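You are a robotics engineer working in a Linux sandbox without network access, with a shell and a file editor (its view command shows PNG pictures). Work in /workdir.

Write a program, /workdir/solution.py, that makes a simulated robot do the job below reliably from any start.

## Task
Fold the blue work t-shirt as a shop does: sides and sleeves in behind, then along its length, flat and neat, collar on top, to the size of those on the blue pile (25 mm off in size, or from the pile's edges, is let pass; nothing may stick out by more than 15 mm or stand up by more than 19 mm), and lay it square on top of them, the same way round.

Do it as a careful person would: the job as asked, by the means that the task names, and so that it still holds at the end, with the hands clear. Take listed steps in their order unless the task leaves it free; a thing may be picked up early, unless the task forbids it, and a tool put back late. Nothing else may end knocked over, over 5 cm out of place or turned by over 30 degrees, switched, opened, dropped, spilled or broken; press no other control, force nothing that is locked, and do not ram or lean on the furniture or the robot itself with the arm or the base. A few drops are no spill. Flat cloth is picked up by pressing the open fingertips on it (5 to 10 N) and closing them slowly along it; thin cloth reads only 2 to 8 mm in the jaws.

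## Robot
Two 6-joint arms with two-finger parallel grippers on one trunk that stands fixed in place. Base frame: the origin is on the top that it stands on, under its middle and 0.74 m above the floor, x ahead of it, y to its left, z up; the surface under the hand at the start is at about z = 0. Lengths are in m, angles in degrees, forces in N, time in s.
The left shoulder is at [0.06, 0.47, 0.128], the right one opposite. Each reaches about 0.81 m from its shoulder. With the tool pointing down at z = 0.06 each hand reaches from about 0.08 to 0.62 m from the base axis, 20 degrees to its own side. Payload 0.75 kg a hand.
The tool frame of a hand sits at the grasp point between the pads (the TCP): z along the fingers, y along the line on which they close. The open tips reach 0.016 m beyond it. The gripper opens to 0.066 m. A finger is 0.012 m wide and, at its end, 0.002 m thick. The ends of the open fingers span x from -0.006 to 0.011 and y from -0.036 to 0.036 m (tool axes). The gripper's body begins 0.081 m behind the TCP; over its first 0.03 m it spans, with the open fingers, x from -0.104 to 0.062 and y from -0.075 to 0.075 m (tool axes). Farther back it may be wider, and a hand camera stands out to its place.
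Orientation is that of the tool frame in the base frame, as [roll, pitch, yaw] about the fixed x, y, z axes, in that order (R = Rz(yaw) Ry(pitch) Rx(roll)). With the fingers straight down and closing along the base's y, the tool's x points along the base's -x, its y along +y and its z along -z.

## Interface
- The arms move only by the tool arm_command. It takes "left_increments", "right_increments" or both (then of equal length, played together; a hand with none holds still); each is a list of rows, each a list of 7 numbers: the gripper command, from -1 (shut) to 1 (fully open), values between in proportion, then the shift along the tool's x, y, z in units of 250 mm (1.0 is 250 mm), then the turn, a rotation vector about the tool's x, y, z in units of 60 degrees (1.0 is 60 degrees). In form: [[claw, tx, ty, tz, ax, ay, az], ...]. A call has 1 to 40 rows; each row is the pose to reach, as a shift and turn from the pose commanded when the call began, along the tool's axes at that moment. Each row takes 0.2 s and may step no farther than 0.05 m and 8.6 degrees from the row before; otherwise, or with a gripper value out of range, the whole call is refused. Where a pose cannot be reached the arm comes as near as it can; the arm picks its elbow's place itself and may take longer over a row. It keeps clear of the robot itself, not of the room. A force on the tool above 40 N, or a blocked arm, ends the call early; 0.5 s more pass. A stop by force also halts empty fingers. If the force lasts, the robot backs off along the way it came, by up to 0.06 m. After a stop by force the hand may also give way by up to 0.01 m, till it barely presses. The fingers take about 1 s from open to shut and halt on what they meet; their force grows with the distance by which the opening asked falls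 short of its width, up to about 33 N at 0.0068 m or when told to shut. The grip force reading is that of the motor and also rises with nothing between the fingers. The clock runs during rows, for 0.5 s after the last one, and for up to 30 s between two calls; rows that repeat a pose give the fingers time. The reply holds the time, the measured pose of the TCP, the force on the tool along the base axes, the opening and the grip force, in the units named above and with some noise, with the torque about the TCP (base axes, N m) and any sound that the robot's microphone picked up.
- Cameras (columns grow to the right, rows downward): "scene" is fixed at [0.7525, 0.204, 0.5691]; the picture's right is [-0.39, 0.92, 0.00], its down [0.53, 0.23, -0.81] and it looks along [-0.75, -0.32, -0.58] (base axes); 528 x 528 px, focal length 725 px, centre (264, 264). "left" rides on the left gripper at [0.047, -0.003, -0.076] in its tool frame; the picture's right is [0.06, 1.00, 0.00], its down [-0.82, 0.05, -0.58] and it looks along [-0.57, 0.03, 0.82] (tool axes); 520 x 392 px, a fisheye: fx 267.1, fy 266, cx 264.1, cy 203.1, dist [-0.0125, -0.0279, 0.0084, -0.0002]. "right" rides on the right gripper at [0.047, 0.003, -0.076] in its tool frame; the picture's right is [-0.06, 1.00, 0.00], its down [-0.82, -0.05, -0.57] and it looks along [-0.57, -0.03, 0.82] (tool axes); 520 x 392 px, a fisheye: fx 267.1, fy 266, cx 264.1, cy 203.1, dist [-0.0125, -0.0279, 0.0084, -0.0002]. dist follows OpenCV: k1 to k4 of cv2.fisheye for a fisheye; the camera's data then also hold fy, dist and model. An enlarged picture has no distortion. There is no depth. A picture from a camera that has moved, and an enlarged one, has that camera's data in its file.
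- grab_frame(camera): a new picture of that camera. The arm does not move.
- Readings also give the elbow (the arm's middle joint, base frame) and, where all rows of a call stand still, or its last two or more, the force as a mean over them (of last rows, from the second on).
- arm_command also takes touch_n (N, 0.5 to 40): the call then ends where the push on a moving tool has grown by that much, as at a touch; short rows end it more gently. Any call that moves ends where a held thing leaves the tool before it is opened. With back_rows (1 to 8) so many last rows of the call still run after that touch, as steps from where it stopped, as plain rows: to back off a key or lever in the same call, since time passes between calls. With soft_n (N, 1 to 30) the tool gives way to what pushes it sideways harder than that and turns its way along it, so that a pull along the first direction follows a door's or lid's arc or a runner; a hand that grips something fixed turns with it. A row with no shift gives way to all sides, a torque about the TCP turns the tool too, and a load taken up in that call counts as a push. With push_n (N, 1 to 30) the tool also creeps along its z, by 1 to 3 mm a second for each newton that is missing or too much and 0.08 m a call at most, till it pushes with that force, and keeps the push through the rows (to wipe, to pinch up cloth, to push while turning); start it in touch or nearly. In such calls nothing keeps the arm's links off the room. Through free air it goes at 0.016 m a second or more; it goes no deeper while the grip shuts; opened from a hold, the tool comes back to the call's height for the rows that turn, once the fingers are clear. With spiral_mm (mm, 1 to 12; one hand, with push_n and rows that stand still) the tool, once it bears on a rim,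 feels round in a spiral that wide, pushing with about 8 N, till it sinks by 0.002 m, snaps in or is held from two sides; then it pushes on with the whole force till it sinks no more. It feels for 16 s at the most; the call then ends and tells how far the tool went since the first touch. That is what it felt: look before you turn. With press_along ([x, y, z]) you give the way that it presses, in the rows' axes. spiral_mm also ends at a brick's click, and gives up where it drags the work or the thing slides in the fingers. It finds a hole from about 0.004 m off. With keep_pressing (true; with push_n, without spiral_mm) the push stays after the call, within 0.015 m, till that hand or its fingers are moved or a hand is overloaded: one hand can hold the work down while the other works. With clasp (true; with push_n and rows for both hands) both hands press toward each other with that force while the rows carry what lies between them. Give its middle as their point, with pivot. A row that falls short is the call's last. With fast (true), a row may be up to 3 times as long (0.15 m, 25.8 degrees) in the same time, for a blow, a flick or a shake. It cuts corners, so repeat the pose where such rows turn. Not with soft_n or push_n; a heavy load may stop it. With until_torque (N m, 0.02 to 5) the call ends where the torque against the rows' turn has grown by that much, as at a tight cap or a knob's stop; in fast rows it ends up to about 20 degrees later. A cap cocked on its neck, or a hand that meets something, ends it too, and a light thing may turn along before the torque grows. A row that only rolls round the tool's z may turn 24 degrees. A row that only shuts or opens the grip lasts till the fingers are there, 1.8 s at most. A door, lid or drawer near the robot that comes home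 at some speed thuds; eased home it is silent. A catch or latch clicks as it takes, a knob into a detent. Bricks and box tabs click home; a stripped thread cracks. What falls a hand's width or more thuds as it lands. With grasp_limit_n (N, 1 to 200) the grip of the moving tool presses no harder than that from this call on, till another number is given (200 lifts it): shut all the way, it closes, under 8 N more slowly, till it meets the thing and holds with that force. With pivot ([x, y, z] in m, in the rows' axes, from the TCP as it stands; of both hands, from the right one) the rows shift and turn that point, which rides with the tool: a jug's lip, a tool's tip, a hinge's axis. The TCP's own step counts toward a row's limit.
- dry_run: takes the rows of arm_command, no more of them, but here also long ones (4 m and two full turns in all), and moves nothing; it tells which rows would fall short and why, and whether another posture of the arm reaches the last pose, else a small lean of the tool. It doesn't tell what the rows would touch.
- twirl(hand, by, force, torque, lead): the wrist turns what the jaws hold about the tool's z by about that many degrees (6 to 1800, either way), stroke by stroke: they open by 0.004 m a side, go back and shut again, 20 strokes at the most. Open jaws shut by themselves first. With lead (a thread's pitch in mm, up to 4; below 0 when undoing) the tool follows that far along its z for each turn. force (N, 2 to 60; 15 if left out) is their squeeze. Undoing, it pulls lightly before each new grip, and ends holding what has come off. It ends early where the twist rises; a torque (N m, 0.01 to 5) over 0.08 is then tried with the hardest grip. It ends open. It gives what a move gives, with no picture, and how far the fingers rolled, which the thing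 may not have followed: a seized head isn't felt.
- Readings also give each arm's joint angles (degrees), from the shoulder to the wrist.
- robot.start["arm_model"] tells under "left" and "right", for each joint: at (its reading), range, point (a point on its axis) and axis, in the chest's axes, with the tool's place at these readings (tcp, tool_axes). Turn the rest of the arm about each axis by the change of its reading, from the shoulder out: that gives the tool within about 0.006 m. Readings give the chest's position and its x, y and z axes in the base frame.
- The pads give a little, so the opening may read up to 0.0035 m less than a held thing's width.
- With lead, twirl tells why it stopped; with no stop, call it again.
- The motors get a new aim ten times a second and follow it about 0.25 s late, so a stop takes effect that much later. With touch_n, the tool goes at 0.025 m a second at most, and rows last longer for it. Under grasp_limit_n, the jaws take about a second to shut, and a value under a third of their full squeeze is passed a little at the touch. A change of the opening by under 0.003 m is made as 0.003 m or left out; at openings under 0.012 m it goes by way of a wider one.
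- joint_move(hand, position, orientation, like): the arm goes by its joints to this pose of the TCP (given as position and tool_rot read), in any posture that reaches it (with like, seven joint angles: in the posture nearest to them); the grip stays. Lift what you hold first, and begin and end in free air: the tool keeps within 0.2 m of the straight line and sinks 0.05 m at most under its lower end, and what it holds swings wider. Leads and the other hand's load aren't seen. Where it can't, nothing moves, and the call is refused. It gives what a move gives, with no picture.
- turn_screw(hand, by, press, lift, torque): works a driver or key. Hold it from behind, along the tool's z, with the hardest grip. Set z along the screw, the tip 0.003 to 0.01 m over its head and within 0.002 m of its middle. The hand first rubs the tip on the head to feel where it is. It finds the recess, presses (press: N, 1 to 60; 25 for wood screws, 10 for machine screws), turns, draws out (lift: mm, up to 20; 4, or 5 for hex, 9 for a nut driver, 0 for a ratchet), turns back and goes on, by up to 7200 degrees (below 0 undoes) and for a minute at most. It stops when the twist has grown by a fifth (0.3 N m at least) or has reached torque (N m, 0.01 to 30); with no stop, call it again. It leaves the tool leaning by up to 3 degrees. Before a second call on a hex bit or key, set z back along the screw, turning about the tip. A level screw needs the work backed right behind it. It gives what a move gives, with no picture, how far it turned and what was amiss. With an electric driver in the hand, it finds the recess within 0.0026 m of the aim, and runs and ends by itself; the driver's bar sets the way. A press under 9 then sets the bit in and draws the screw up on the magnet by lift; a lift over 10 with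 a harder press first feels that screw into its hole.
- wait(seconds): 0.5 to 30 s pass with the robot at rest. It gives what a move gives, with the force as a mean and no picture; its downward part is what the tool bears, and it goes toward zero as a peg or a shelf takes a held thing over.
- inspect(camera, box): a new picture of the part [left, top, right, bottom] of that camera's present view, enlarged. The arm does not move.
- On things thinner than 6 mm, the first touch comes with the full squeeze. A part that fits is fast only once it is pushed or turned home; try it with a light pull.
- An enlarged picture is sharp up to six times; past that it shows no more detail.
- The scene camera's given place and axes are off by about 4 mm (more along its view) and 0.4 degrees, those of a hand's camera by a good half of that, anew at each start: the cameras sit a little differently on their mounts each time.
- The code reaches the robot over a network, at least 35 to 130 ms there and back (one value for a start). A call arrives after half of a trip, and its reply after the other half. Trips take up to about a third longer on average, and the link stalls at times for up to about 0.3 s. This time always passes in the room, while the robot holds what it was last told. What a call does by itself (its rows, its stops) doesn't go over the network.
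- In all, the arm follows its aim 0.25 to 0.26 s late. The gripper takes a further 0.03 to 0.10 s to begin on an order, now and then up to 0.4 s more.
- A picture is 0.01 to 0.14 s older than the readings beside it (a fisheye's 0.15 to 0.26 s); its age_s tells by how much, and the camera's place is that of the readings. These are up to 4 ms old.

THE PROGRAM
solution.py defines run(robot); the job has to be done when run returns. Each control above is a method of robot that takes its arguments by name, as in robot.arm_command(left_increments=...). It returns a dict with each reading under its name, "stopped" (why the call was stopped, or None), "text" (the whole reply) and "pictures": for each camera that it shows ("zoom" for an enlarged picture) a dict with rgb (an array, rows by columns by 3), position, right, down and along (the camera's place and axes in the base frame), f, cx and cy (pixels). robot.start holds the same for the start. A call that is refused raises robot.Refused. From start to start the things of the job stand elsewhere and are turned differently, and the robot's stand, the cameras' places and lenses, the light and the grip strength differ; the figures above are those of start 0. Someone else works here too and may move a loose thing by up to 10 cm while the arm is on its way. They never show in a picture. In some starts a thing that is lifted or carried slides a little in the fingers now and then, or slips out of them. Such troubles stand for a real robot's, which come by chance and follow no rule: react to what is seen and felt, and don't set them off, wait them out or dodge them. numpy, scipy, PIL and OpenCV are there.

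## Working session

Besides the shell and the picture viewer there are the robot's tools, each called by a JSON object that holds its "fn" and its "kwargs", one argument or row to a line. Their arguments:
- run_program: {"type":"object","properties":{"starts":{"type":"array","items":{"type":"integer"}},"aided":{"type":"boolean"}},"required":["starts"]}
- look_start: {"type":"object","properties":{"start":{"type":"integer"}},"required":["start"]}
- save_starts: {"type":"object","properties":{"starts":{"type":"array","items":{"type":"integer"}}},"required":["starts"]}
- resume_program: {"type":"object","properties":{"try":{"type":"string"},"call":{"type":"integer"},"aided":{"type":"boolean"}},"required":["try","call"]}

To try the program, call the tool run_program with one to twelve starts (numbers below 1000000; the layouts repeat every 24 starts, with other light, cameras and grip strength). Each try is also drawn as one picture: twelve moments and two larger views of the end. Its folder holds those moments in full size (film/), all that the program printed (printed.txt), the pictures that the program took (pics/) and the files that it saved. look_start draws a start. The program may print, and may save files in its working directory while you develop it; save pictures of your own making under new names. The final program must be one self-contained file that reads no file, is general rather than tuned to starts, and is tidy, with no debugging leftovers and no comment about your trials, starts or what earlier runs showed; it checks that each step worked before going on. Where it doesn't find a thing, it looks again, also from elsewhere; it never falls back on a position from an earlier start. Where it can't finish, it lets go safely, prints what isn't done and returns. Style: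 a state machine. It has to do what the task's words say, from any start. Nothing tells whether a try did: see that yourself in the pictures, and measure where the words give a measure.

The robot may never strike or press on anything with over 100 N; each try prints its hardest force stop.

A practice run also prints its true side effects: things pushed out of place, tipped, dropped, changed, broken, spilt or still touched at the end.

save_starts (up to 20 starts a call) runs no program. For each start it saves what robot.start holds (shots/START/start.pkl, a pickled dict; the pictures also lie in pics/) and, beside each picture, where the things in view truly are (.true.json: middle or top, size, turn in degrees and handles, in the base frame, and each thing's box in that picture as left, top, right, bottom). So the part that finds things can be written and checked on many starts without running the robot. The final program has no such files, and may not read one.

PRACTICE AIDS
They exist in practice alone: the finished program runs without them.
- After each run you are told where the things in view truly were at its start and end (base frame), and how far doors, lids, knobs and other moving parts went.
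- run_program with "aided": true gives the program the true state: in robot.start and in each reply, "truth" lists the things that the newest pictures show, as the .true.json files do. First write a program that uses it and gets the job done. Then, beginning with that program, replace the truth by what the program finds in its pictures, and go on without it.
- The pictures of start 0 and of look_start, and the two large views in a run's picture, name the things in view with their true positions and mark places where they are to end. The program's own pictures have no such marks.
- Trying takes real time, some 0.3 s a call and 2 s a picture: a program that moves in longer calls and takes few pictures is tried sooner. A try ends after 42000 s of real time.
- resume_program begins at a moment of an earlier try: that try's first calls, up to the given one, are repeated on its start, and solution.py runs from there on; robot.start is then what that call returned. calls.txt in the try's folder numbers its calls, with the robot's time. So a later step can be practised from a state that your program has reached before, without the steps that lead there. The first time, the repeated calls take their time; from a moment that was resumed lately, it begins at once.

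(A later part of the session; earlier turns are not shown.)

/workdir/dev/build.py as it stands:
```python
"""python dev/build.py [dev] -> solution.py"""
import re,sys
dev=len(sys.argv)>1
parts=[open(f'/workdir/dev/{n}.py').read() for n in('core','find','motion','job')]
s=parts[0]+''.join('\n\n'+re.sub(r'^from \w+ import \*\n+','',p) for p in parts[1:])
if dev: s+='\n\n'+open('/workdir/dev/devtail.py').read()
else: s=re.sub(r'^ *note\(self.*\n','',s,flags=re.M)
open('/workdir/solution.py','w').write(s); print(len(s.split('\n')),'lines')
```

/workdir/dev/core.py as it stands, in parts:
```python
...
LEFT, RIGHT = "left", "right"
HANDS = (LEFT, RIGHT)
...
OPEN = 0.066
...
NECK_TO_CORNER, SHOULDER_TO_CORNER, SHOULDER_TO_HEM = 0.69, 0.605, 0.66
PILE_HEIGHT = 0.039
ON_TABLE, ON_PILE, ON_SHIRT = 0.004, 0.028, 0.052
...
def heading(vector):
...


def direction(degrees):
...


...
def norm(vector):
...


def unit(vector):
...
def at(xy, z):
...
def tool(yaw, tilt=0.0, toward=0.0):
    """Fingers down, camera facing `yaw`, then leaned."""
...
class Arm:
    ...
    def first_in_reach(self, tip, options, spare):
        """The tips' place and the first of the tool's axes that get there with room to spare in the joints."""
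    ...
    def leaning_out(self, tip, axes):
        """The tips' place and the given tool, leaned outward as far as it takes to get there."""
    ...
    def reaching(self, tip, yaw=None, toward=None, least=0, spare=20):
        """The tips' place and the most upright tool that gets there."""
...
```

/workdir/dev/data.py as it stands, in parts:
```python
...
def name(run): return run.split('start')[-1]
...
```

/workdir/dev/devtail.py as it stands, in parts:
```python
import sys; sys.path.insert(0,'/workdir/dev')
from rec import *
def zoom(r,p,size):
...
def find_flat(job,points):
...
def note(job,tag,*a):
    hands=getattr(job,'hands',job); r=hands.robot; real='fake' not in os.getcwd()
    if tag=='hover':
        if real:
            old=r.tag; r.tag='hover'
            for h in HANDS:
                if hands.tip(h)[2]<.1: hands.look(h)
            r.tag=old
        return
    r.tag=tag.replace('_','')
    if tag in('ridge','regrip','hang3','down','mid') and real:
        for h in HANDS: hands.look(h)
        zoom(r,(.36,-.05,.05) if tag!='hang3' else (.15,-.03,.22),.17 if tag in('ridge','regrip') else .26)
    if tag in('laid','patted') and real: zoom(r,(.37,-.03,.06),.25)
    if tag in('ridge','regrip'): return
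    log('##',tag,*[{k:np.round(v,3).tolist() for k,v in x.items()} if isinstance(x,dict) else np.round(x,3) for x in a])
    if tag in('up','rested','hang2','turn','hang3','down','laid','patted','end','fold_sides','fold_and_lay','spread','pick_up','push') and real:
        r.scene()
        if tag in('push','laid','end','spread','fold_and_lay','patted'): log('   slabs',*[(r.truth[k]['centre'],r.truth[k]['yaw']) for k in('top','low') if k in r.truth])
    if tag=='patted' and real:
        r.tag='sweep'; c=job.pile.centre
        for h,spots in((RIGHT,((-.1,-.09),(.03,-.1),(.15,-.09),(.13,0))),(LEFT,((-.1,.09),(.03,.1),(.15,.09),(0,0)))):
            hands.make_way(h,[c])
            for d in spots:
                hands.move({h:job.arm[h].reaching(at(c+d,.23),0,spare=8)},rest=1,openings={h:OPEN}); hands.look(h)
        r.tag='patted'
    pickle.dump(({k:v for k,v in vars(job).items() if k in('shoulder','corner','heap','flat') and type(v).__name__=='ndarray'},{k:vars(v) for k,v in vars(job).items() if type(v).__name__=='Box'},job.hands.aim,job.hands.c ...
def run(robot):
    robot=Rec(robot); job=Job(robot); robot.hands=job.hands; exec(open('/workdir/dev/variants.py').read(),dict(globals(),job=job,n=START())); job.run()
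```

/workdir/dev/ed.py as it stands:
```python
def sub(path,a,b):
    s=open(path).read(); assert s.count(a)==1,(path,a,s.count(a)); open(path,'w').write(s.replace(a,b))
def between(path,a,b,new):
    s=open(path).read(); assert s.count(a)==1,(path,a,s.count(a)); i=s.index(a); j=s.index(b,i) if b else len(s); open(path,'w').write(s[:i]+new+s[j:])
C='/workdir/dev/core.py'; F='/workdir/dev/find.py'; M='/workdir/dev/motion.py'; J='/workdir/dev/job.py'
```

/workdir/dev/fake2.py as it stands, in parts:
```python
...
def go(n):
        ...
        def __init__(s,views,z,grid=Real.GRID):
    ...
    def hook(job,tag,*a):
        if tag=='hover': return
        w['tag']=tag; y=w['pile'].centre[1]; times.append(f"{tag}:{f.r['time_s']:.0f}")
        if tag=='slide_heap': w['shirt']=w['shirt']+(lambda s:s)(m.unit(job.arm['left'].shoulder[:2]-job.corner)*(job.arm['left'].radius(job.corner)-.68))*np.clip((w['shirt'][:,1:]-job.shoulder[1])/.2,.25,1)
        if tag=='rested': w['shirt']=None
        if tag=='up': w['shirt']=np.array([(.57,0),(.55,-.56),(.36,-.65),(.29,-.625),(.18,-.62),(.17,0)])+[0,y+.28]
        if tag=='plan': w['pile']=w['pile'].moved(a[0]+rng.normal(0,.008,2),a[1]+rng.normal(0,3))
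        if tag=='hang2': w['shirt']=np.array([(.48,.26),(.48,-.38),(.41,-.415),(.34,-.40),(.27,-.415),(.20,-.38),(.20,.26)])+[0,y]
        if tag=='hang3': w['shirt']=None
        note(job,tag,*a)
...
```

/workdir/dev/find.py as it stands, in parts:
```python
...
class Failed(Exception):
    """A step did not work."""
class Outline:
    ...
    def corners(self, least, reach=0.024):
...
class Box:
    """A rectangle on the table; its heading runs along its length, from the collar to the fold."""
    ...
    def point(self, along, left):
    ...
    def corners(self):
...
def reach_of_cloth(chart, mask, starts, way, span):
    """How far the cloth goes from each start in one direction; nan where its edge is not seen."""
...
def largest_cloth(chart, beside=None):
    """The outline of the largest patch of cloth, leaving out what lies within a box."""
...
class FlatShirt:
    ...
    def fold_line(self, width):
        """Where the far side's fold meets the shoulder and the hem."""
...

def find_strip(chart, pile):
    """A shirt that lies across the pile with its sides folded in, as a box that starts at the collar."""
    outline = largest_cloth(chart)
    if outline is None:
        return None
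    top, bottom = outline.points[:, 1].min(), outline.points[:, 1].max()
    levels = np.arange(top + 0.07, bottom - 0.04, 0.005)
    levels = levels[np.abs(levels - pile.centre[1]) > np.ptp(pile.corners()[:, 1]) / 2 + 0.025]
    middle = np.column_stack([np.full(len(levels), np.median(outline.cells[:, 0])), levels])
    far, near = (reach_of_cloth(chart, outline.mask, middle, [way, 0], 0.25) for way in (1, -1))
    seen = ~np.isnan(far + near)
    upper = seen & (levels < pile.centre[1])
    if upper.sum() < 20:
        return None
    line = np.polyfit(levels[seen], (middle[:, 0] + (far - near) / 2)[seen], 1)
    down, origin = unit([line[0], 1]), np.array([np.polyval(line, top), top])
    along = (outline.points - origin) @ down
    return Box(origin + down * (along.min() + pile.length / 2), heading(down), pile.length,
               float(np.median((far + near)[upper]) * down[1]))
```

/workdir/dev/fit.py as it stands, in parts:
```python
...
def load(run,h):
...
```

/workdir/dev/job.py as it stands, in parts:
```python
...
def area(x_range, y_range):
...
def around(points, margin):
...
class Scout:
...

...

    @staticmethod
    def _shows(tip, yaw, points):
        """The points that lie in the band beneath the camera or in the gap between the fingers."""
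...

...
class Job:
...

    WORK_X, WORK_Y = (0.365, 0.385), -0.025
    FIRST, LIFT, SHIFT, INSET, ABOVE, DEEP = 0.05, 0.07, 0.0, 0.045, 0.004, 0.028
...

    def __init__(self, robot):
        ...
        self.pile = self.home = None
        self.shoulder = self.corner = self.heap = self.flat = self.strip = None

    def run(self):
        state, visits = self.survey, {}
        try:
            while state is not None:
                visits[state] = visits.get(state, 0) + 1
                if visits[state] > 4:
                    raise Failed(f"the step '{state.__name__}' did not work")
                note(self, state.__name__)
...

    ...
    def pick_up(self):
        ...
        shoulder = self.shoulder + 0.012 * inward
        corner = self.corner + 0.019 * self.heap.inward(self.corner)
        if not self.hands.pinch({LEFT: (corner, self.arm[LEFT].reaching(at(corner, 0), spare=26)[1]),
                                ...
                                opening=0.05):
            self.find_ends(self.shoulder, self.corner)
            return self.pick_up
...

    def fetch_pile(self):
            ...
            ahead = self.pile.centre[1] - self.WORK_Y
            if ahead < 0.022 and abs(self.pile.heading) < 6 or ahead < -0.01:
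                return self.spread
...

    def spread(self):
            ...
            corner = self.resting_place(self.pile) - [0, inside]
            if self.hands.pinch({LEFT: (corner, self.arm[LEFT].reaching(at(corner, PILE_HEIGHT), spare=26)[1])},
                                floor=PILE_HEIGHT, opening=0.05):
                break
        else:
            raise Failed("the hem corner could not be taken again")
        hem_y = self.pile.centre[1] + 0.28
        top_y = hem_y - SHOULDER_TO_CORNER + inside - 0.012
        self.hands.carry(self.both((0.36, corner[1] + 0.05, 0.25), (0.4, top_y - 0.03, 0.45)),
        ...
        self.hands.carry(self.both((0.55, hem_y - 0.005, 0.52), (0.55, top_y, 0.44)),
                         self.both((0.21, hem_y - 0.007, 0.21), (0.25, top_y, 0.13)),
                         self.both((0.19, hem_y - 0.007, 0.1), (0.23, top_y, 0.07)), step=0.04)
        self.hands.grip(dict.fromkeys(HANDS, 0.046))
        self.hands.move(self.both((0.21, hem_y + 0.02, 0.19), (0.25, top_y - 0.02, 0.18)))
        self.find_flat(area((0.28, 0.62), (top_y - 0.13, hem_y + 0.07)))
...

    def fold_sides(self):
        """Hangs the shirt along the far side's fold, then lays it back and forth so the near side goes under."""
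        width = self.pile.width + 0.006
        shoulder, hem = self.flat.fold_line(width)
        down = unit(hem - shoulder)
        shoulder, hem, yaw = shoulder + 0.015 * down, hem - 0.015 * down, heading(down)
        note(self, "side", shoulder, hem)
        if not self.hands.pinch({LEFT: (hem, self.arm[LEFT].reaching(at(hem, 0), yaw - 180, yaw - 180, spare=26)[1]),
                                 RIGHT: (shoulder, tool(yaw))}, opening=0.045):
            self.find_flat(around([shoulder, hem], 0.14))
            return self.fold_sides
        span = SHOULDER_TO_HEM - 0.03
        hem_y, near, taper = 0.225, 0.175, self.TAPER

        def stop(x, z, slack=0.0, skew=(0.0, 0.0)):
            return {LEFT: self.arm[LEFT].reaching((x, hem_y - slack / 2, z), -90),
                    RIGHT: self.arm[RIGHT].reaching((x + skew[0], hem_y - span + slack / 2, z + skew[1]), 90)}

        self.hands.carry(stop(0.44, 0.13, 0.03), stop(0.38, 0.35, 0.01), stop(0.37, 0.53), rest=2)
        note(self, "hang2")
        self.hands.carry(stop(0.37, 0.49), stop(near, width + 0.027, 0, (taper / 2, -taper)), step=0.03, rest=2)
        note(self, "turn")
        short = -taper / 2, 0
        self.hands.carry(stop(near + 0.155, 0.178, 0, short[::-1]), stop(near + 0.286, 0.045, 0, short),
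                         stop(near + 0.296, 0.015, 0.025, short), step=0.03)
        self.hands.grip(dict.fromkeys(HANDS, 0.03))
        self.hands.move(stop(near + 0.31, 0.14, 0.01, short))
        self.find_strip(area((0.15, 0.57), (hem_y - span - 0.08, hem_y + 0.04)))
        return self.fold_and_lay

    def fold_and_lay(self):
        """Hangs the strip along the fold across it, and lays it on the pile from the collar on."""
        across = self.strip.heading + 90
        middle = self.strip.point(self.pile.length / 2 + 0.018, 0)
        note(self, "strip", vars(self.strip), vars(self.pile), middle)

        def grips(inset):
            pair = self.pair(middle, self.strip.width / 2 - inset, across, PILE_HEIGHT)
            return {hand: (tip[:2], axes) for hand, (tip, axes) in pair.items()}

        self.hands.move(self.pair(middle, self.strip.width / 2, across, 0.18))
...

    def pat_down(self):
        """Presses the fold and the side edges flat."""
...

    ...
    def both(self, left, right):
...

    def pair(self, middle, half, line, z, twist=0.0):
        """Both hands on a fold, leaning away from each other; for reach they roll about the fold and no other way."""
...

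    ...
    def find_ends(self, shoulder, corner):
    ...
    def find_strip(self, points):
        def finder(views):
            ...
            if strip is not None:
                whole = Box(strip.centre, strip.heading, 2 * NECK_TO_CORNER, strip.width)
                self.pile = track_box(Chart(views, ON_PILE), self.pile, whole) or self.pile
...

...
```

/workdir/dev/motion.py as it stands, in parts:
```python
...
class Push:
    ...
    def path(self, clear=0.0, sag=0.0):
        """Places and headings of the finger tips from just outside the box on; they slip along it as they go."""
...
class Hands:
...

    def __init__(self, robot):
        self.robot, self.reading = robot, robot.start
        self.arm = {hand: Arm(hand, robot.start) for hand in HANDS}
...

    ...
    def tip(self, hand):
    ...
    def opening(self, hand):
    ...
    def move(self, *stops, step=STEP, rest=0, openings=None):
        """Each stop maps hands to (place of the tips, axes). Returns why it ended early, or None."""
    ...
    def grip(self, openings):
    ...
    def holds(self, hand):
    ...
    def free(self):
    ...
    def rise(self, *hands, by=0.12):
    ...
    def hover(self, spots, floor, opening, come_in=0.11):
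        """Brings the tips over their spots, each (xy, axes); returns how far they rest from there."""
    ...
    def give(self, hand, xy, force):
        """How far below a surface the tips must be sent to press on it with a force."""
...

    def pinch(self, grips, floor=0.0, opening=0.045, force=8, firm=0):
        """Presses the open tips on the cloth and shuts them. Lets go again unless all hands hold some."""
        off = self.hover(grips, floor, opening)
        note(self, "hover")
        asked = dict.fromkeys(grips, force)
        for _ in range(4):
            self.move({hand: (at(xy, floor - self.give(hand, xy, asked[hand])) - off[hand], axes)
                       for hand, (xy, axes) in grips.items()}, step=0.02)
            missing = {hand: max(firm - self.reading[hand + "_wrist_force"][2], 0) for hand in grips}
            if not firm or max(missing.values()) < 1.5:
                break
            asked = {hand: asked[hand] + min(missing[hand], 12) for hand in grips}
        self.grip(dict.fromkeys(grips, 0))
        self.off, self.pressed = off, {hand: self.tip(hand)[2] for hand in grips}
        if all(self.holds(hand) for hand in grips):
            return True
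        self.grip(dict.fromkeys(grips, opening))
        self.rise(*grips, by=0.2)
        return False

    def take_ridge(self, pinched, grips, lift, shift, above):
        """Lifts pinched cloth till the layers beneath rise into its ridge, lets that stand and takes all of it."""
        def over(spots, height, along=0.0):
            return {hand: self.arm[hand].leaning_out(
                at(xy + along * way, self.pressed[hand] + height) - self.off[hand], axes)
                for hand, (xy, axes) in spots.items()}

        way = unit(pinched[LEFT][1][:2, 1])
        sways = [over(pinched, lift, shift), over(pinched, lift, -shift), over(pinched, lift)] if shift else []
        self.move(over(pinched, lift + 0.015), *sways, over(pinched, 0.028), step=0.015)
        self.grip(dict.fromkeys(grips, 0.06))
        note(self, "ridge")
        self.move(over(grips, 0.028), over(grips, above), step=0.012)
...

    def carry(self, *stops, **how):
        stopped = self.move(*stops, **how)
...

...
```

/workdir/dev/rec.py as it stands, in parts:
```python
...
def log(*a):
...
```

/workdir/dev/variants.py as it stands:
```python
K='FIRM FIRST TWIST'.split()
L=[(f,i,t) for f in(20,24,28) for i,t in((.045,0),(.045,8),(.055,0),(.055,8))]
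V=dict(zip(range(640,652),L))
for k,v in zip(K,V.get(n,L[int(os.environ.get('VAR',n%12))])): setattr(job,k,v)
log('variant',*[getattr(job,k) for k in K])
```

View /workdir/viz/s.png

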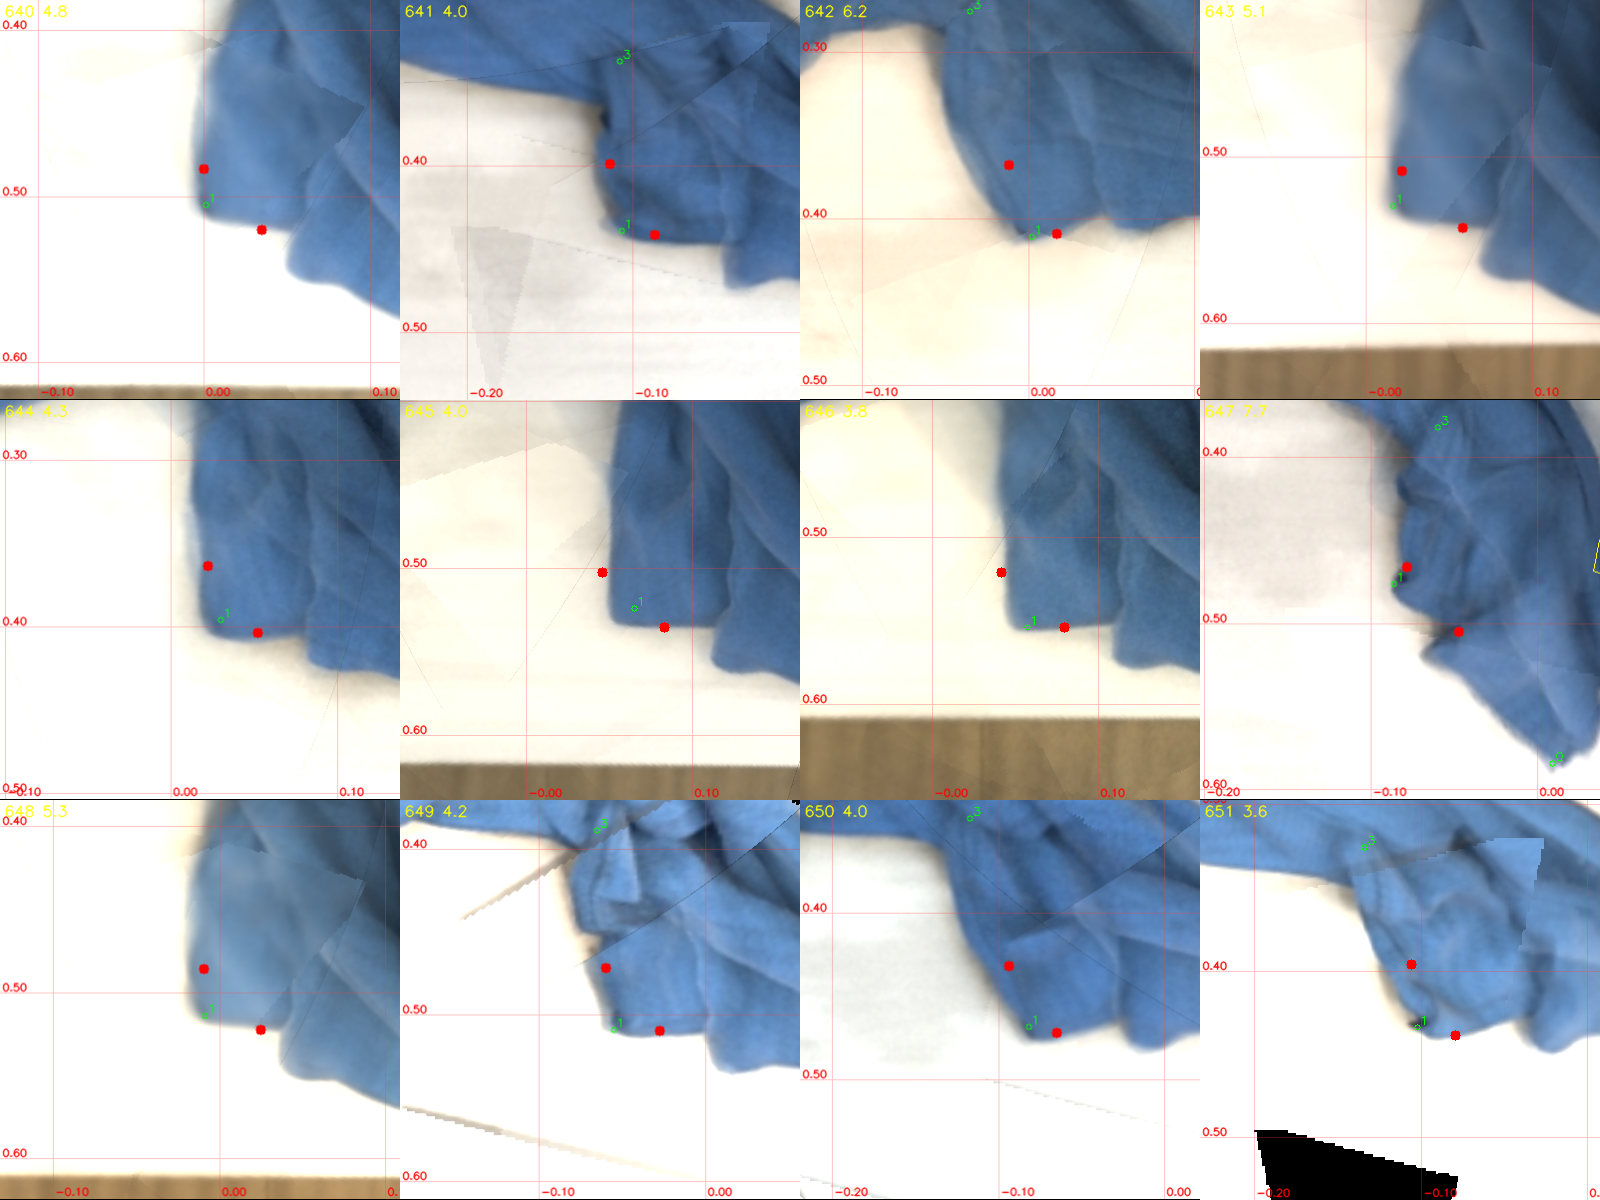

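```bash
cd /workdir && ls dev/old034 && cat > /tmp/e.py <<'E'
import sys; sys.path.insert(0,'/workdir/dev')
from ed import *
between(J,"    WORK_X, WORK_Y = (0.365","    def __init__(self, robot):\n        self.hands = Hands",'''    WORK_X, WORK_Y = (0.355, 0.375), 0.132
    INSET, TWIST, FIRM, TAUT, END = 0.04, 6, 16, 0.006, 0.024

''')
sub(J,'''        self.shoulder = self.corner = self.heap = self.flat = self.strip = None
''','''        self.shoulder = self.corner = self.heap = self.flat = self.strip = None
        self.retries = 0
''')
sub(J,'''                visits[state] = visits.get(state, 0) + 1
                if visits[state] > 4:
''','''                self.retries = visits[state] = visits.get(state, -1) + 1
                if self.retries > 3:
''')
between(J,"        corner = self.corner + 0.019 *","            self.find_ends(self.shoulder, self.corner)",'''        up_the_side = unit(self.heap.inward(self.corner) + 0.3 * unit(self.shoulder - self.corner))
        corner = self.corner + (0.021 + 0.008 * self.retries) * up_the_side
        grips = {LEFT: (corner, self.arm[LEFT].reaching(at(corner, 0), spare=26)[1]),
                 RIGHT: (shoulder, self.arm[RIGHT].reaching(at(shoulder, 0), heading(-inward))[1])}
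        self.hands.pinch(grips, opening=0.046)
        if self.hands.free() or self.hands.opening(LEFT) > 0.007 and self.retries < 2:
            self.hands.release(*HANDS)
''')
sub(J,"if ahead < 0.022 and abs(self.pile.heading) < 6 or ahead < -0.01:","if ahead < 0.022 and abs(self.pile.heading) < 8 or ahead < 0.005:")
between(J,"            if self.hands.pinch({LEFT: (corner, self.arm[LEFT].reaching(at(corner, PILE_HEIGHT)","                break",'''            self.hands.pinch({LEFT: (corner, self.arm[LEFT].reaching(at(corner, PILE_HEIGHT), spare=26)[1])},
                             floor=PILE_HEIGHT, opening=0.05)
            if self.hands.holds(LEFT):
''')
sub(J,'''                break
        else:
            raise Failed("the hem''','''                break
            self.hands.release(LEFT)
        else:
            raise Failed("the hem''')
sub(J,"hem_y = self.pile.centre[1] + 0.28","hem_y = self.pile.centre[1] + 0.27")
sub(J,'''self.both((0.21, hem_y - 0.007, 0.21), (0.25, top_y, 0.13)),
                         self.both((0.19, hem_y - 0.007, 0.1), (0.23, top_y, 0.07)), step=0.04)''','''self.both((0.225, hem_y - 0.007, 0.215), (0.26, top_y, 0.135)),
                         self.both((0.208, hem_y - 0.007, 0.1), (0.243, top_y, 0.07)), step=0.04)''')
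sub(J,"self.hands.move(self.both((0.21, hem_y + 0.02, 0.19), (0.25, top_y - 0.02, 0.18)))","self.hands.move(self.both((0.24, hem_y + 0.02, 0.19), (0.26, top_y - 0.02, 0.18)))")
between(J,"    def fold_sides(self):","    def pat_down(self):",'''    def fold_sides(self):
        """Hangs the shirt along the far side's fold, then lays it back and forth so the near side goes under."""
        width = self.pile.width + 0.002
        shoulder, hem = self.flat.fold_line(width)
        down = unit(hem - shoulder)
        shoulder, hem, yaw = shoulder + 0.015 * down, hem - 0.015 * down, heading(down)
        note(self, "side", shoulder, hem)
        self.hands.pinch({LEFT: (hem, self.arm[LEFT].reaching(at(hem, 0), yaw - 180, yaw - 180, spare=26)[1]),
                          RIGHT: (shoulder, self.arm[RIGHT].reaching(at(shoulder, 0), yaw, yaw)[1])}, opening=0.045)
        if self.hands.free():
            self.hands.release(*HANDS)
            self.find_flat(around([shoulder, hem], 0.14))
            return self.fold_sides
        span, near = SHOULDER_TO_HEM - 0.03, 0.18
        hem_y = np.clip(self.pile.centre[1] + 0.07, 0.185, 0.225)

        def stop(x, z, left=(0.0, 0.0), slack=0.0, y=hem_y):
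            return {LEFT: self.arm[LEFT].reaching((x + left[0], y - slack / 2, z + left[1]), -90),
                    RIGHT: self.arm[RIGHT].reaching((x, y - span + slack / 2, z), 90)}

        self.hands.carry(stop(0.45, 0.13, slack=0.03, y=hem[1]), stop(0.39, 0.35, slack=0.01, y=hem[1] - 0.02),
                         stop(0.37, 0.53, y=hem[1] - 0.07), stop(0.37, 0.53), step=0.04, rest=2)
        note(self, "hang2")
        self.hands.carry(stop(0.37, 0.475, (0, 0.02)), stop(near, width + 0.018, (0.01, 0.017)), step=0.03, rest=2)
        note(self, "turn")
        on_pile = -0.005, PILE_HEIGHT
        self.hands.carry(stop(near + 0.155, 0.168, (0, 0.025)), stop(near + 0.28, 0.04, on_pile),
                         stop(near + 0.293, 0.014, on_pile, 0.025), step=0.03)
        self.hands.grip(dict.fromkeys(HANDS, 0.03))
        self.hands.move(stop(near + 0.305, 0.13, on_pile, 0.01))
        self.find_strip(area((0.15, 0.59), (hem_y - span - 0.08, self.pile.centre[1] + 0.19)))
        return self.take_fold

    def take_fold(self):
        """Pinches all layers of the strip near both ends of the fold across it."""
        middle, across = self.cross_fold()
        half = self.strip.width / 2 - self.INSET
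        note(self, "strip", vars(self.strip), vars(self.pile), middle)
        grips = {hand: (tip[:2], axes) for hand, (tip, axes) in self.pair(middle, half, across, 0.0).items()}
        self.hands.move(self.pair(middle, half + 0.02, across, 0.16))
        pressed = self.hands.pinch(grips, floor=ON_TABLE, opening=OPEN, force=13, firm=self.FIRM)
        self.hands.carry(self.pair(middle, half, across, 0.07), step=0.02)
        note(self, "lifted")
        if min(self.hands.opening(hand) for hand in HANDS) < 0.0052:
            self.hands.take_ridge(pressed)
        return self.lay_on_pile

    def lay_on_pile(self):
        """Hangs the strip from the fold, turns it, and draws it onto the pile with the collar trailing."""
        middle, across = self.cross_fold()
        half = norm((self.hands.tip(LEFT) - self.hands.tip(RIGHT))[:2]) / 2 + self.TAUT
        line = self.pile.heading + 90

        def over_pile(before_fold, z, aside=0.0):
            return self.pair(self.pile.point(self.pile.length / 2 - before_fold, aside - 0.003), half, line,
                             PILE_HEIGHT + z, self.TWIST)

        self.hands.carry(self.pair(middle, half - self.TAUT / 2, across, 0.15),
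                         self.pair(middle, half, across - 5, 0.27, self.TWIST / 2),
                         *(self.pair((x, y), half, line + (across - line) * left, z, self.TWIST, 14)
                           for x, y, z, left in self.SWING),
                         over_pile(0.395, 0.325, -0.025), over_pile(0.4, 0.313), step=0.035, rest=2)
        note(self, "hang3")
        self.hands.carry(over_pile(0.4, 0.282), over_pile(0.37, 0.25), over_pile(0.205, 0.13), step=0.03)
        note(self, "mid")
        self.hands.carry(over_pile(self.END + 0.018, 0.025), over_pile(self.END, 0.012), step=0.03, rest=1)
        note(self, "down")
        self.hands.grip(dict.fromkeys(HANDS, 0.024))
        self.hands.move(over_pile(-0.015, 0.03), over_pile(-0.022, 0.05), over_pile(0.0, 0.1), step=0.03)
        note(self, "laid")
        return self.pat_down

''')
sub(J,'''TAUT, END = 0.04, 6, 16, 0.006, 0.024
''','''TAUT, END = 0.04, 6, 16, 0.006, 0.024
    SWING = ((0.31, -0.03, 0.36, 0.8), (0.28, -0.01, 0.40, 0.64), (0.25, 0.0, 0.41, 0.44), (0.21, 0.02, 0.41, 0.22),
             (0.17, 0.05, 0.39, 0.0))
''')
between(J,"    def pair(self, middle","    @staticmethod\n    def resting_place",'''    def cross_fold(self):
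        """The middle and the heading of the fold across the strip."""
        return self.strip.point(self.pile.length / 2 + 0.018, 0), self.strip.heading + 90

    def pair(self, middle, half, line, z, twist=0.0, spare=8):
        """Both hands on a fold, leaning away from each other; for reach they roll about the fold."""
        most = 60 if middle[0] > 0.22 else 6
        rolls = [Rotation.from_rotvec(at(direction(line), 0) * roll, degrees=True).as_matrix()
                 for roll in sorted(range(-most, most + 1, 2), key=abs)]
        return {hand: self.arm[hand].first_in_reach(at(middle - half * direction(inward), z),
                                                    [roll @ tool(inward, tilt + twist, inward) for roll in rolls], spare)
                for hand, inward, tilt in ((LEFT, line - 180, 26), (RIGHT, line, 20))}

''')
sub(J,"whole = Box(strip.centre, strip.heading, 2 * NECK_TO_CORNER, strip.width)",
 "whole = Box(strip.point((NECK_TO_CORNER - strip.length) / 2, 0), strip.heading, NECK_TO_CORNER,\n                            strip.width)")
between(M,"    def pinch(self","    def carry(self",'''    def pinch(self, grips, floor=0.0, opening=0.045, force=8, firm=0):
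        """Presses the open tips on the cloth and shuts them; returns the poses that just bring them there."""
        off = self.hover(grips, floor, opening)
        note(self, "hover")
        asked = dict.fromkeys(grips, force)
        for _ in range(4):
            self.move({hand: (at(xy, floor - self.give(hand, xy, asked[hand])) - off[hand], axes)
                       for hand, (xy, axes) in grips.items()}, step=0.02)
            missing = {hand: max(firm - self.reading[hand + "_wrist_force"][2], 0) for hand in grips}
            if not firm or max(missing.values()) < 1.5:
                break
            asked = {hand: asked[hand] + min(missing[hand], 12) for hand in grips}
        self.grip(dict.fromkeys(grips, 0))
        return {hand: (at(xy, self.tip(hand)[2]) - off[hand], axes) for hand, (xy, axes) in grips.items()}

    def release(self, *hands):
        self.grip(dict.fromkeys(hands, 0.046))
        self.rise(*hands, by=0.15)

    def take_ridge(self, pressed):
        """Lets the ridge of lifted cloth stand, with the layers that have risen into it, and takes all of it."""
        def over(height):
            return {hand: self.arm[hand].leaning_out(tip + [0, 0, height], axes) for hand, (tip, axes) in pressed.items()}

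        self.move(over(0.085), over(0.028), step=0.015)
        self.grip(dict.fromkeys(pressed, 0.06))
        note(self, "ridge")
        self.move(over(0.004), step=0.012)
        self.grip(dict.fromkeys(pressed, 0))
        note(self, "regrip")

''')
between(F,"def find_strip(chart, pile):",None,'''def find_strip(chart, pile):
    """A shirt with its sides folded in and its hem on the pile, as a box that starts at the collar."""
    outline = largest_cloth(chart)
    if outline is None:
        return None
    top = outline.points[:, 1].min()
    levels = np.arange(top + 0.07, pile.corners()[:, 1].min() - 0.025, 0.005)
    middle = np.column_stack([np.full(len(levels), np.median(outline.cells[:, 0])), levels])
    far, near = (reach_of_cloth(chart, outline.mask, middle, [way, 0], 0.25) for way in (1, -1))
    seen = ~np.isnan(far + near)
    if seen.sum() < 35:
        return None
    line = np.polyfit(levels[seen], (middle[:, 0] + (far - near) / 2)[seen], 1)
    down, origin = unit([line[0], 1]), np.array([np.polyval(line, top), top])
    along = (outline.points - origin) @ down
    return Box(origin + down * (along.min() + pile.length / 2), heading(down), pile.length,
               float(np.median((far + near)[seen][-15:]) * down[1]))
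''')
D='/workdir/dev/devtail.py'
sub(D,"if tag in('ridge','regrip','hang3','down','mid') and real:","if tag in('lifted','regrip','hang3','down','mid') and real:")
sub(D,"zoom(r,(.36,-.05,.05) if tag!='hang3' else (.15,-.03,.22),.17 if tag in('ridge','regrip') else .26)","zoom(r,(.32,-.09,.05) if tag in('lifted','regrip') else (.36,.13,.05) if tag!='hang3' else (.15,.13,.2),.17 if tag in('lifted','regrip') else .26)")
sub(D,"zoom(r,(.37,-.03,.06),.25)","zoom(r,(.36,.13,.06),.25)")
s=open(D).read().replace("'fold_and_lay'","'take_fold'"); open(D,'w').write(s)
K='/workdir/dev/fake2.py'
sub(K,"+[0,y+.28]","+[.01,y+.27]")
sub(K,"np.array([(.48,.26),(.48,-.38),(.41,-.415),(.34,-.40),(.27,-.415),(.20,-.38),(.20,.26)])+[0,y]","np.array([(.47,.01),(.47,-.625),(.40,-.66),(.33,-.645),(.26,-.66),(.195,-.625),(.195,.01)])+[0,np.clip(y+.07,.185,.225)]")
open('/workdir/dev/variants.py','w').write('''K='FIRM INSET TWIST'.split()
L=[(f,i,t) for f in(12,16,20) for i,t in((.035,3),(.035,9),(.045,3),(.045,9))]
V=dict(zip(range(652,664),L))
for k,v in zip(K,V.get(n,L[int(os.environ.get('VAR',n%12))])): setattr(job,k,v)
log('variant',*[getattr(job,k) for k in K])
''')
E
python /tmp/e.py && python dev/build.py dev && python -c "
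import pickle;print(sorted(pickle.load(open('dev/worlds.pk','rb'))))" && T=1 N=14 python dev/fake2.py 2 5
```

```text
core.py
devtail.py
find.py
job.py
motion.py
variants.py
1333 lines
[0, 1, 2, 3, 4, 5, 6, 7, 8, 9, 10, 11, 12, 13, 14, 17, 19, 21, 22, 23]
== 2 time 172.4 calls 78 looks 44 pushes 2
survey:0 pile:26 slide_heap:26 pick_up:40 rested:51 fetch_pile:51 push:54 plan:61 spread:65 up:73 fold_sides:85 side:85 hang2:96 turn:99 take_fold:112 strip:112 lifted:126 lay_on_pile:126 hang3:132 mid:135 down:137 laid:139 pat_down:139 patted:149 return_pile:154 push:154 plan:165 end:168
    up elbow [-0.04  0.52  0.41] wall 0.62
    up elbow [-0.04  0.52  0.41] wall 0.62
    lay_on_pile elbow [0.01 0.56 0.42] wall 0.62
== 5 time 189.6 calls 81 looks 44 pushes 4
survey:0 pile:26 pick_up:26 rested:38 fetch_pile:38 push:41 plan:52 push:56 plan:63 spread:68 up:76 fold_sides:88 side:88 hang2:96 turn:100 take_fold:111 strip:111 lifted:124 lay_on_pile:124 hang3:130 mid:133 down:135 laid:138 pat_down:138 patted:148 return_pile:153 push:153 plan:165 push:170 plan:182 end:185
```

```bash
cd /workdir && cat > /tmp/el.py <<'E'
import sys,re; sys.path.insert(0,'/workdir/dev')
from data import *
rows=[]
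for run in sorted(glob.glob('runs/*')):
    try: H=pickle.load(open(run+'/hist.pkl','rb'))
    except Exception: continue
    for n,t,r in H:
        for h in HANDS:
            e=r.get(h+'_elbow')
            if e is not None: rows.append((run[5:],int(name(run).split('_')[0])%24,n,t,h,np.array(e),r['stopped'],r[h+'_position'],r[h+'_wrist_force']))
print('lowest x'); 
for r in sorted(rows,key=lambda r:r[5][0])[:25]: print(*r)
print('highest y in tight layouts')
W=pickle.load(open('dev/worlds.pk','rb')); print({k:round(v[2]+1.44,2) for k,v in W.items()})
for r in sorted([r for r in rows if r[1] in W and W[r[1]][2]+1.44<.66],key=lambda r:-r[5][1])[:25]: print(*r)
E
python /tmp/el.py
```

```text
Traceback (most recent call last):
  File "/tmp/el.py", line 9, in <module>
    e=r.get(h+'_elbow')
      ^^^^^
AttributeError: 'str' object has no attribute 'get'
```

```bash
cd /workdir && sed -i 's/    for n,t,r in H:/    for n,t,r in [x for x in H if len(x)==3 and isinstance(x[2],dict)]:/' /tmp/el.py && python /tmp/el.py
```

```text
Traceback (most recent call last):
  File "/tmp/el.py", line 7, in <module>
    for n,t,r in [x for x in H if len(x)==3 and isinstance(x[2],dict)]:
                                                           ~^^^
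KeyError: 2
```

```bash
cd /workdir && sed -i 's/if len(x)==3 and/if isinstance(x,tuple) and len(x)==3 and/' /tmp/el.py && python /tmp/el.py
```

```text
lowest x
027_start578 2 92 hang2 right [-0.096 -0.54   0.381] None [0.16, -0.4122, 0.3297] [3.5, 1.8, 3.4]
027_start530 2 101 hang2 right [-0.092 -0.54   0.384] None [0.1605, -0.4109, 0.3259] [0.6, 2.9, 3.5]
027_start535 7 95 hang2 right [-0.091 -0.545  0.383] None [0.1678, -0.4202, 0.3264] [3.6, 0.8, 4.1]
031_start606 6 101 hang2 right [-0.09  -0.542  0.385] None [0.1742, -0.4198, 0.325] [2.7, 0.7, 4.4]
027_start554 2 92 hang2 right [-0.09  -0.541  0.385] None [0.1604, -0.41, 0.3279] [3.7, -0.3, 4.9]
031_start621 21 91 hang2 right [-0.09  -0.546  0.383] None [0.1699, -0.4084, 0.3393] [3.7, 1.4, 4.5]
031_start619 19 93 hang2 right [-0.089 -0.542  0.385] None [0.1746, -0.4288, 0.3318] [3.8, 1.2, 3.1]
027_start555 3 98 hang2 right [-0.088 -0.549  0.384] None [0.175, -0.4192, 0.3285] [1.1, 0.1, 2.9]
027_start528 0 94 hang2 right [-0.086 -0.538  0.388] None [0.1737, -0.4091, 0.3305] [3.4, 1.9, 3.9]
031_start616 16 101 hang2 right [-0.086 -0.545  0.386] None [0.1751, -0.4107, 0.3298] [2.1, 2.2, 3.1]
027_start531 3 98 hang2 right [-0.086 -0.549  0.385] None [0.1774, -0.4183, 0.328] [2.8, 0.9, 3.7]
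031_start620 20 101 hang2 right [-0.086 -0.543  0.387] None [0.1727, -0.42, 0.3352] [3.2, 2.5, 3.7]
031_start618 18 94 hang2 right [-0.085 -0.536  0.389] None [0.1734, -0.4053, 0.3306] [1.2, 3.3, 3.1]
024_start74 2 144 hang2 right [-0.085 -0.545  0.387] None [0.1651, -0.4031, 0.3219] [2.8, 0.2, 3.2]
031_start615 15 101 hang2 right [-0.085 -0.535  0.389] None [0.1756, -0.4034, 0.3323] [3.1, 1.0, 4.3]
027_start579 3 97 hang2 right [-0.084 -0.55   0.386] None [0.1775, -0.4166, 0.3283] [3.5, 1.7, 2.5]
031_start623 23 104 hang2 right [-0.084 -0.546  0.387] None [0.1815, -0.4197, 0.3285] [2.1, 1.2, 3.9]
031_start608 8 92 hang2 right [-0.083 -0.55   0.386] None [0.1827, -0.4178, 0.3329] [4.4, 1.4, 3.5]
033_start626 2 94 hang2 right [-0.083 -0.539  0.389] None [0.1699, -0.4028, 0.3082] [3.2, 1.3, 3.5]
027_start541 13 106 hang2 right [-0.083 -0.549  0.387] None [0.1796, -0.425, 0.3311] [3.0, 1.3, 3.0]
031_start614 14 91 hang2 right [-0.082 -0.543  0.389] None [0.1731, -0.4123, 0.3244] [2.2, 1.1, 1.4]
031_start617 17 104 hang2 right [-0.082 -0.542  0.389] None [0.1804, -0.4075, 0.3291] [2.4, 1.1, 2.6]
033_start628 4 94 hang2 right [-0.081 -0.541  0.39 ] None [0.1819, -0.4028, 0.3243] [2.5, 2.2, 4.5]
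031_start622 22 90 hang2 right [-0.081 -0.545  0.389] None [0.1799, -0.414, 0.3402] [3.4, 1.9, 4.2]
034_start650 2 92 hang2 right [-0.08  -0.545  0.39 ] None [0.1671, -0.3993, 0.3124] [3.1, 2.3, 3.1]
highest y in tight layouts
{0: np.float64(0.82), 1: np.float64(0.72), 2: np.float64(0.62), 3: np.float64(0.62), 4: np.float64(0.87), 5: np.float64(0.87), 6: np.float64(0.78), 7: np.float64(0.62), 8: np.float64(0.72), 9: np.float64(0.87), 10: np.float64(0.82), 11: np.float64(0.62), 12: np.float64(0.82), 13: np.float64(0.63), 14: np.float64(0.62), 17: np.float64(0.62), 19: np.float64(0.78), 21: np.float64(0.82), 22: np.float64(0.82), 23: np.float64(0.62)}
024_start41 17 183 hang3 left [0.009 0.541 0.421] stopped in row 2 (left hand): the arm was blocked (upper arm on something outside); the commanded pose is now the measured one [0.1941, 0.2801, 0.4282] [-1.6, 2.7, -8.7]
024_start41 17 184 hang3 left [0.009 0.541 0.421] None [0.1945, 0.2807, 0.4284] [0.1, 1.4, -1.6]
024_start31 7 176 strip left [0.008 0.541 0.421] None [0.1898, 0.2859, 0.4385] [3.3, -3.9, 7.7]
024_start31 7 178 hang3 left [0.008 0.541 0.421] stopped in row 2 (left hand): the arm was blocked (upper arm on something outside); the commanded pose is now the measured one [0.193, 0.2831, 0.4254] [-1.2, 1.2, -6.7]
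024_start31 7 179 hang3 left [0.008 0.541 0.421] None [0.193, 0.2832, 0.4256] [0.2, 0.8, -1.9]
024_start74 2 174 hang3 left [0.024 0.54  0.424] stopped in row 2 (left hand): the arm was blocked (upper arm on something outside); the commanded pose is now the measured one [0.1788, 0.2629, 0.4286] [-1.4, -0.8, -4.0]
024_start74 2 175 hang3 left [0.024 0.539 0.424] None [0.1811, 0.2649, 0.4315] [-0.7, 0.1, -3.6]
024_start38 14 237 strip left [0.016 0.537 0.423] stopped in row 20 (left hand): the arm was blocked (upper arm on something outside); the commanded pose is now the measured one [0.1913, 0.28, 0.4358] [-1.7, 2.2, -6.7]
024_start38 14 238 strip left [0.016 0.537 0.423] None [0.1918, 0.2794, 0.4363] [1.5, -0.7, 1.9]
024_start74 2 172 strip left [0.026 0.536 0.425] None [0.1827, 0.2651, 0.4418] [1.6, -4.5, 4.1]
024_start41 17 181 strip left [0.012 0.536 0.423] None [0.1962, 0.2794, 0.4403] [1.9, -4.6, 6.1]
024_start38 14 239 strip left [0.023 0.528 0.426] None [0.1874, 0.2866, 0.5532] [0.1, 2.4, -6.6]
024_start74 2 176 hang3 left [0.031 0.527 0.427] None [0.1775, 0.2764, 0.5519] [0.7, 3.0, -6.8]
024_start31 7 180 hang3 left [0.019 0.525 0.426] None [0.1883, 0.2904, 0.545] [-1.4, 1.3, -9.1]
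024_start41 17 185 hang3 left [0.024 0.525 0.427] None [0.1884, 0.2861, 0.547] [-0.5, 3.0, -9.6]
033_start627 3 70 up left [0.019 0.521 0.427] None [0.2076, 0.2982, 0.2042] [-0.4, -0.5, -3.9]
034_start651 3 70 up left [0.018 0.521 0.427] None [0.21, 0.3, 0.2036] [-0.2, 0.3, -3.3]
034_start641 17 75 up left [0.016 0.521 0.427] None [0.2078, 0.2925, 0.2025] [-0.5, 0.1, -4.2]
031_start623 23 85 up left [0.021 0.518 0.428] None [0.2082, 0.2912, 0.208] [0.2, -1.2, -4.4]
027_start539 11 74 up left [0.022 0.517 0.428] None [0.2155, 0.2894, 0.2062] [-1.1, 0.6, -4.9]
027_start555 3 79 up left [0.022 0.517 0.428] None [0.209, 0.2922, 0.2038] [1.0, -1.1, -3.9]
027_start531 3 79 up left [0.023 0.516 0.428] None [0.2107, 0.2909, 0.2059] [0.2, -1.5, -4.0]
027_start541 13 87 up left [0.024 0.515 0.429] None [0.2062, 0.2816, 0.2064] [-0.1, -0.6, -4.5]
031_start614 14 72 up left [0.024 0.515 0.428] None [0.2081, 0.2889, 0.2059] [-0.3, 0.0, -4.8]
031_start623 23 10 survey left [0.023 0.515 0.428] None [0.2601, 0.2237, 0.2006] [3.7, -4.9, 4.3]
```

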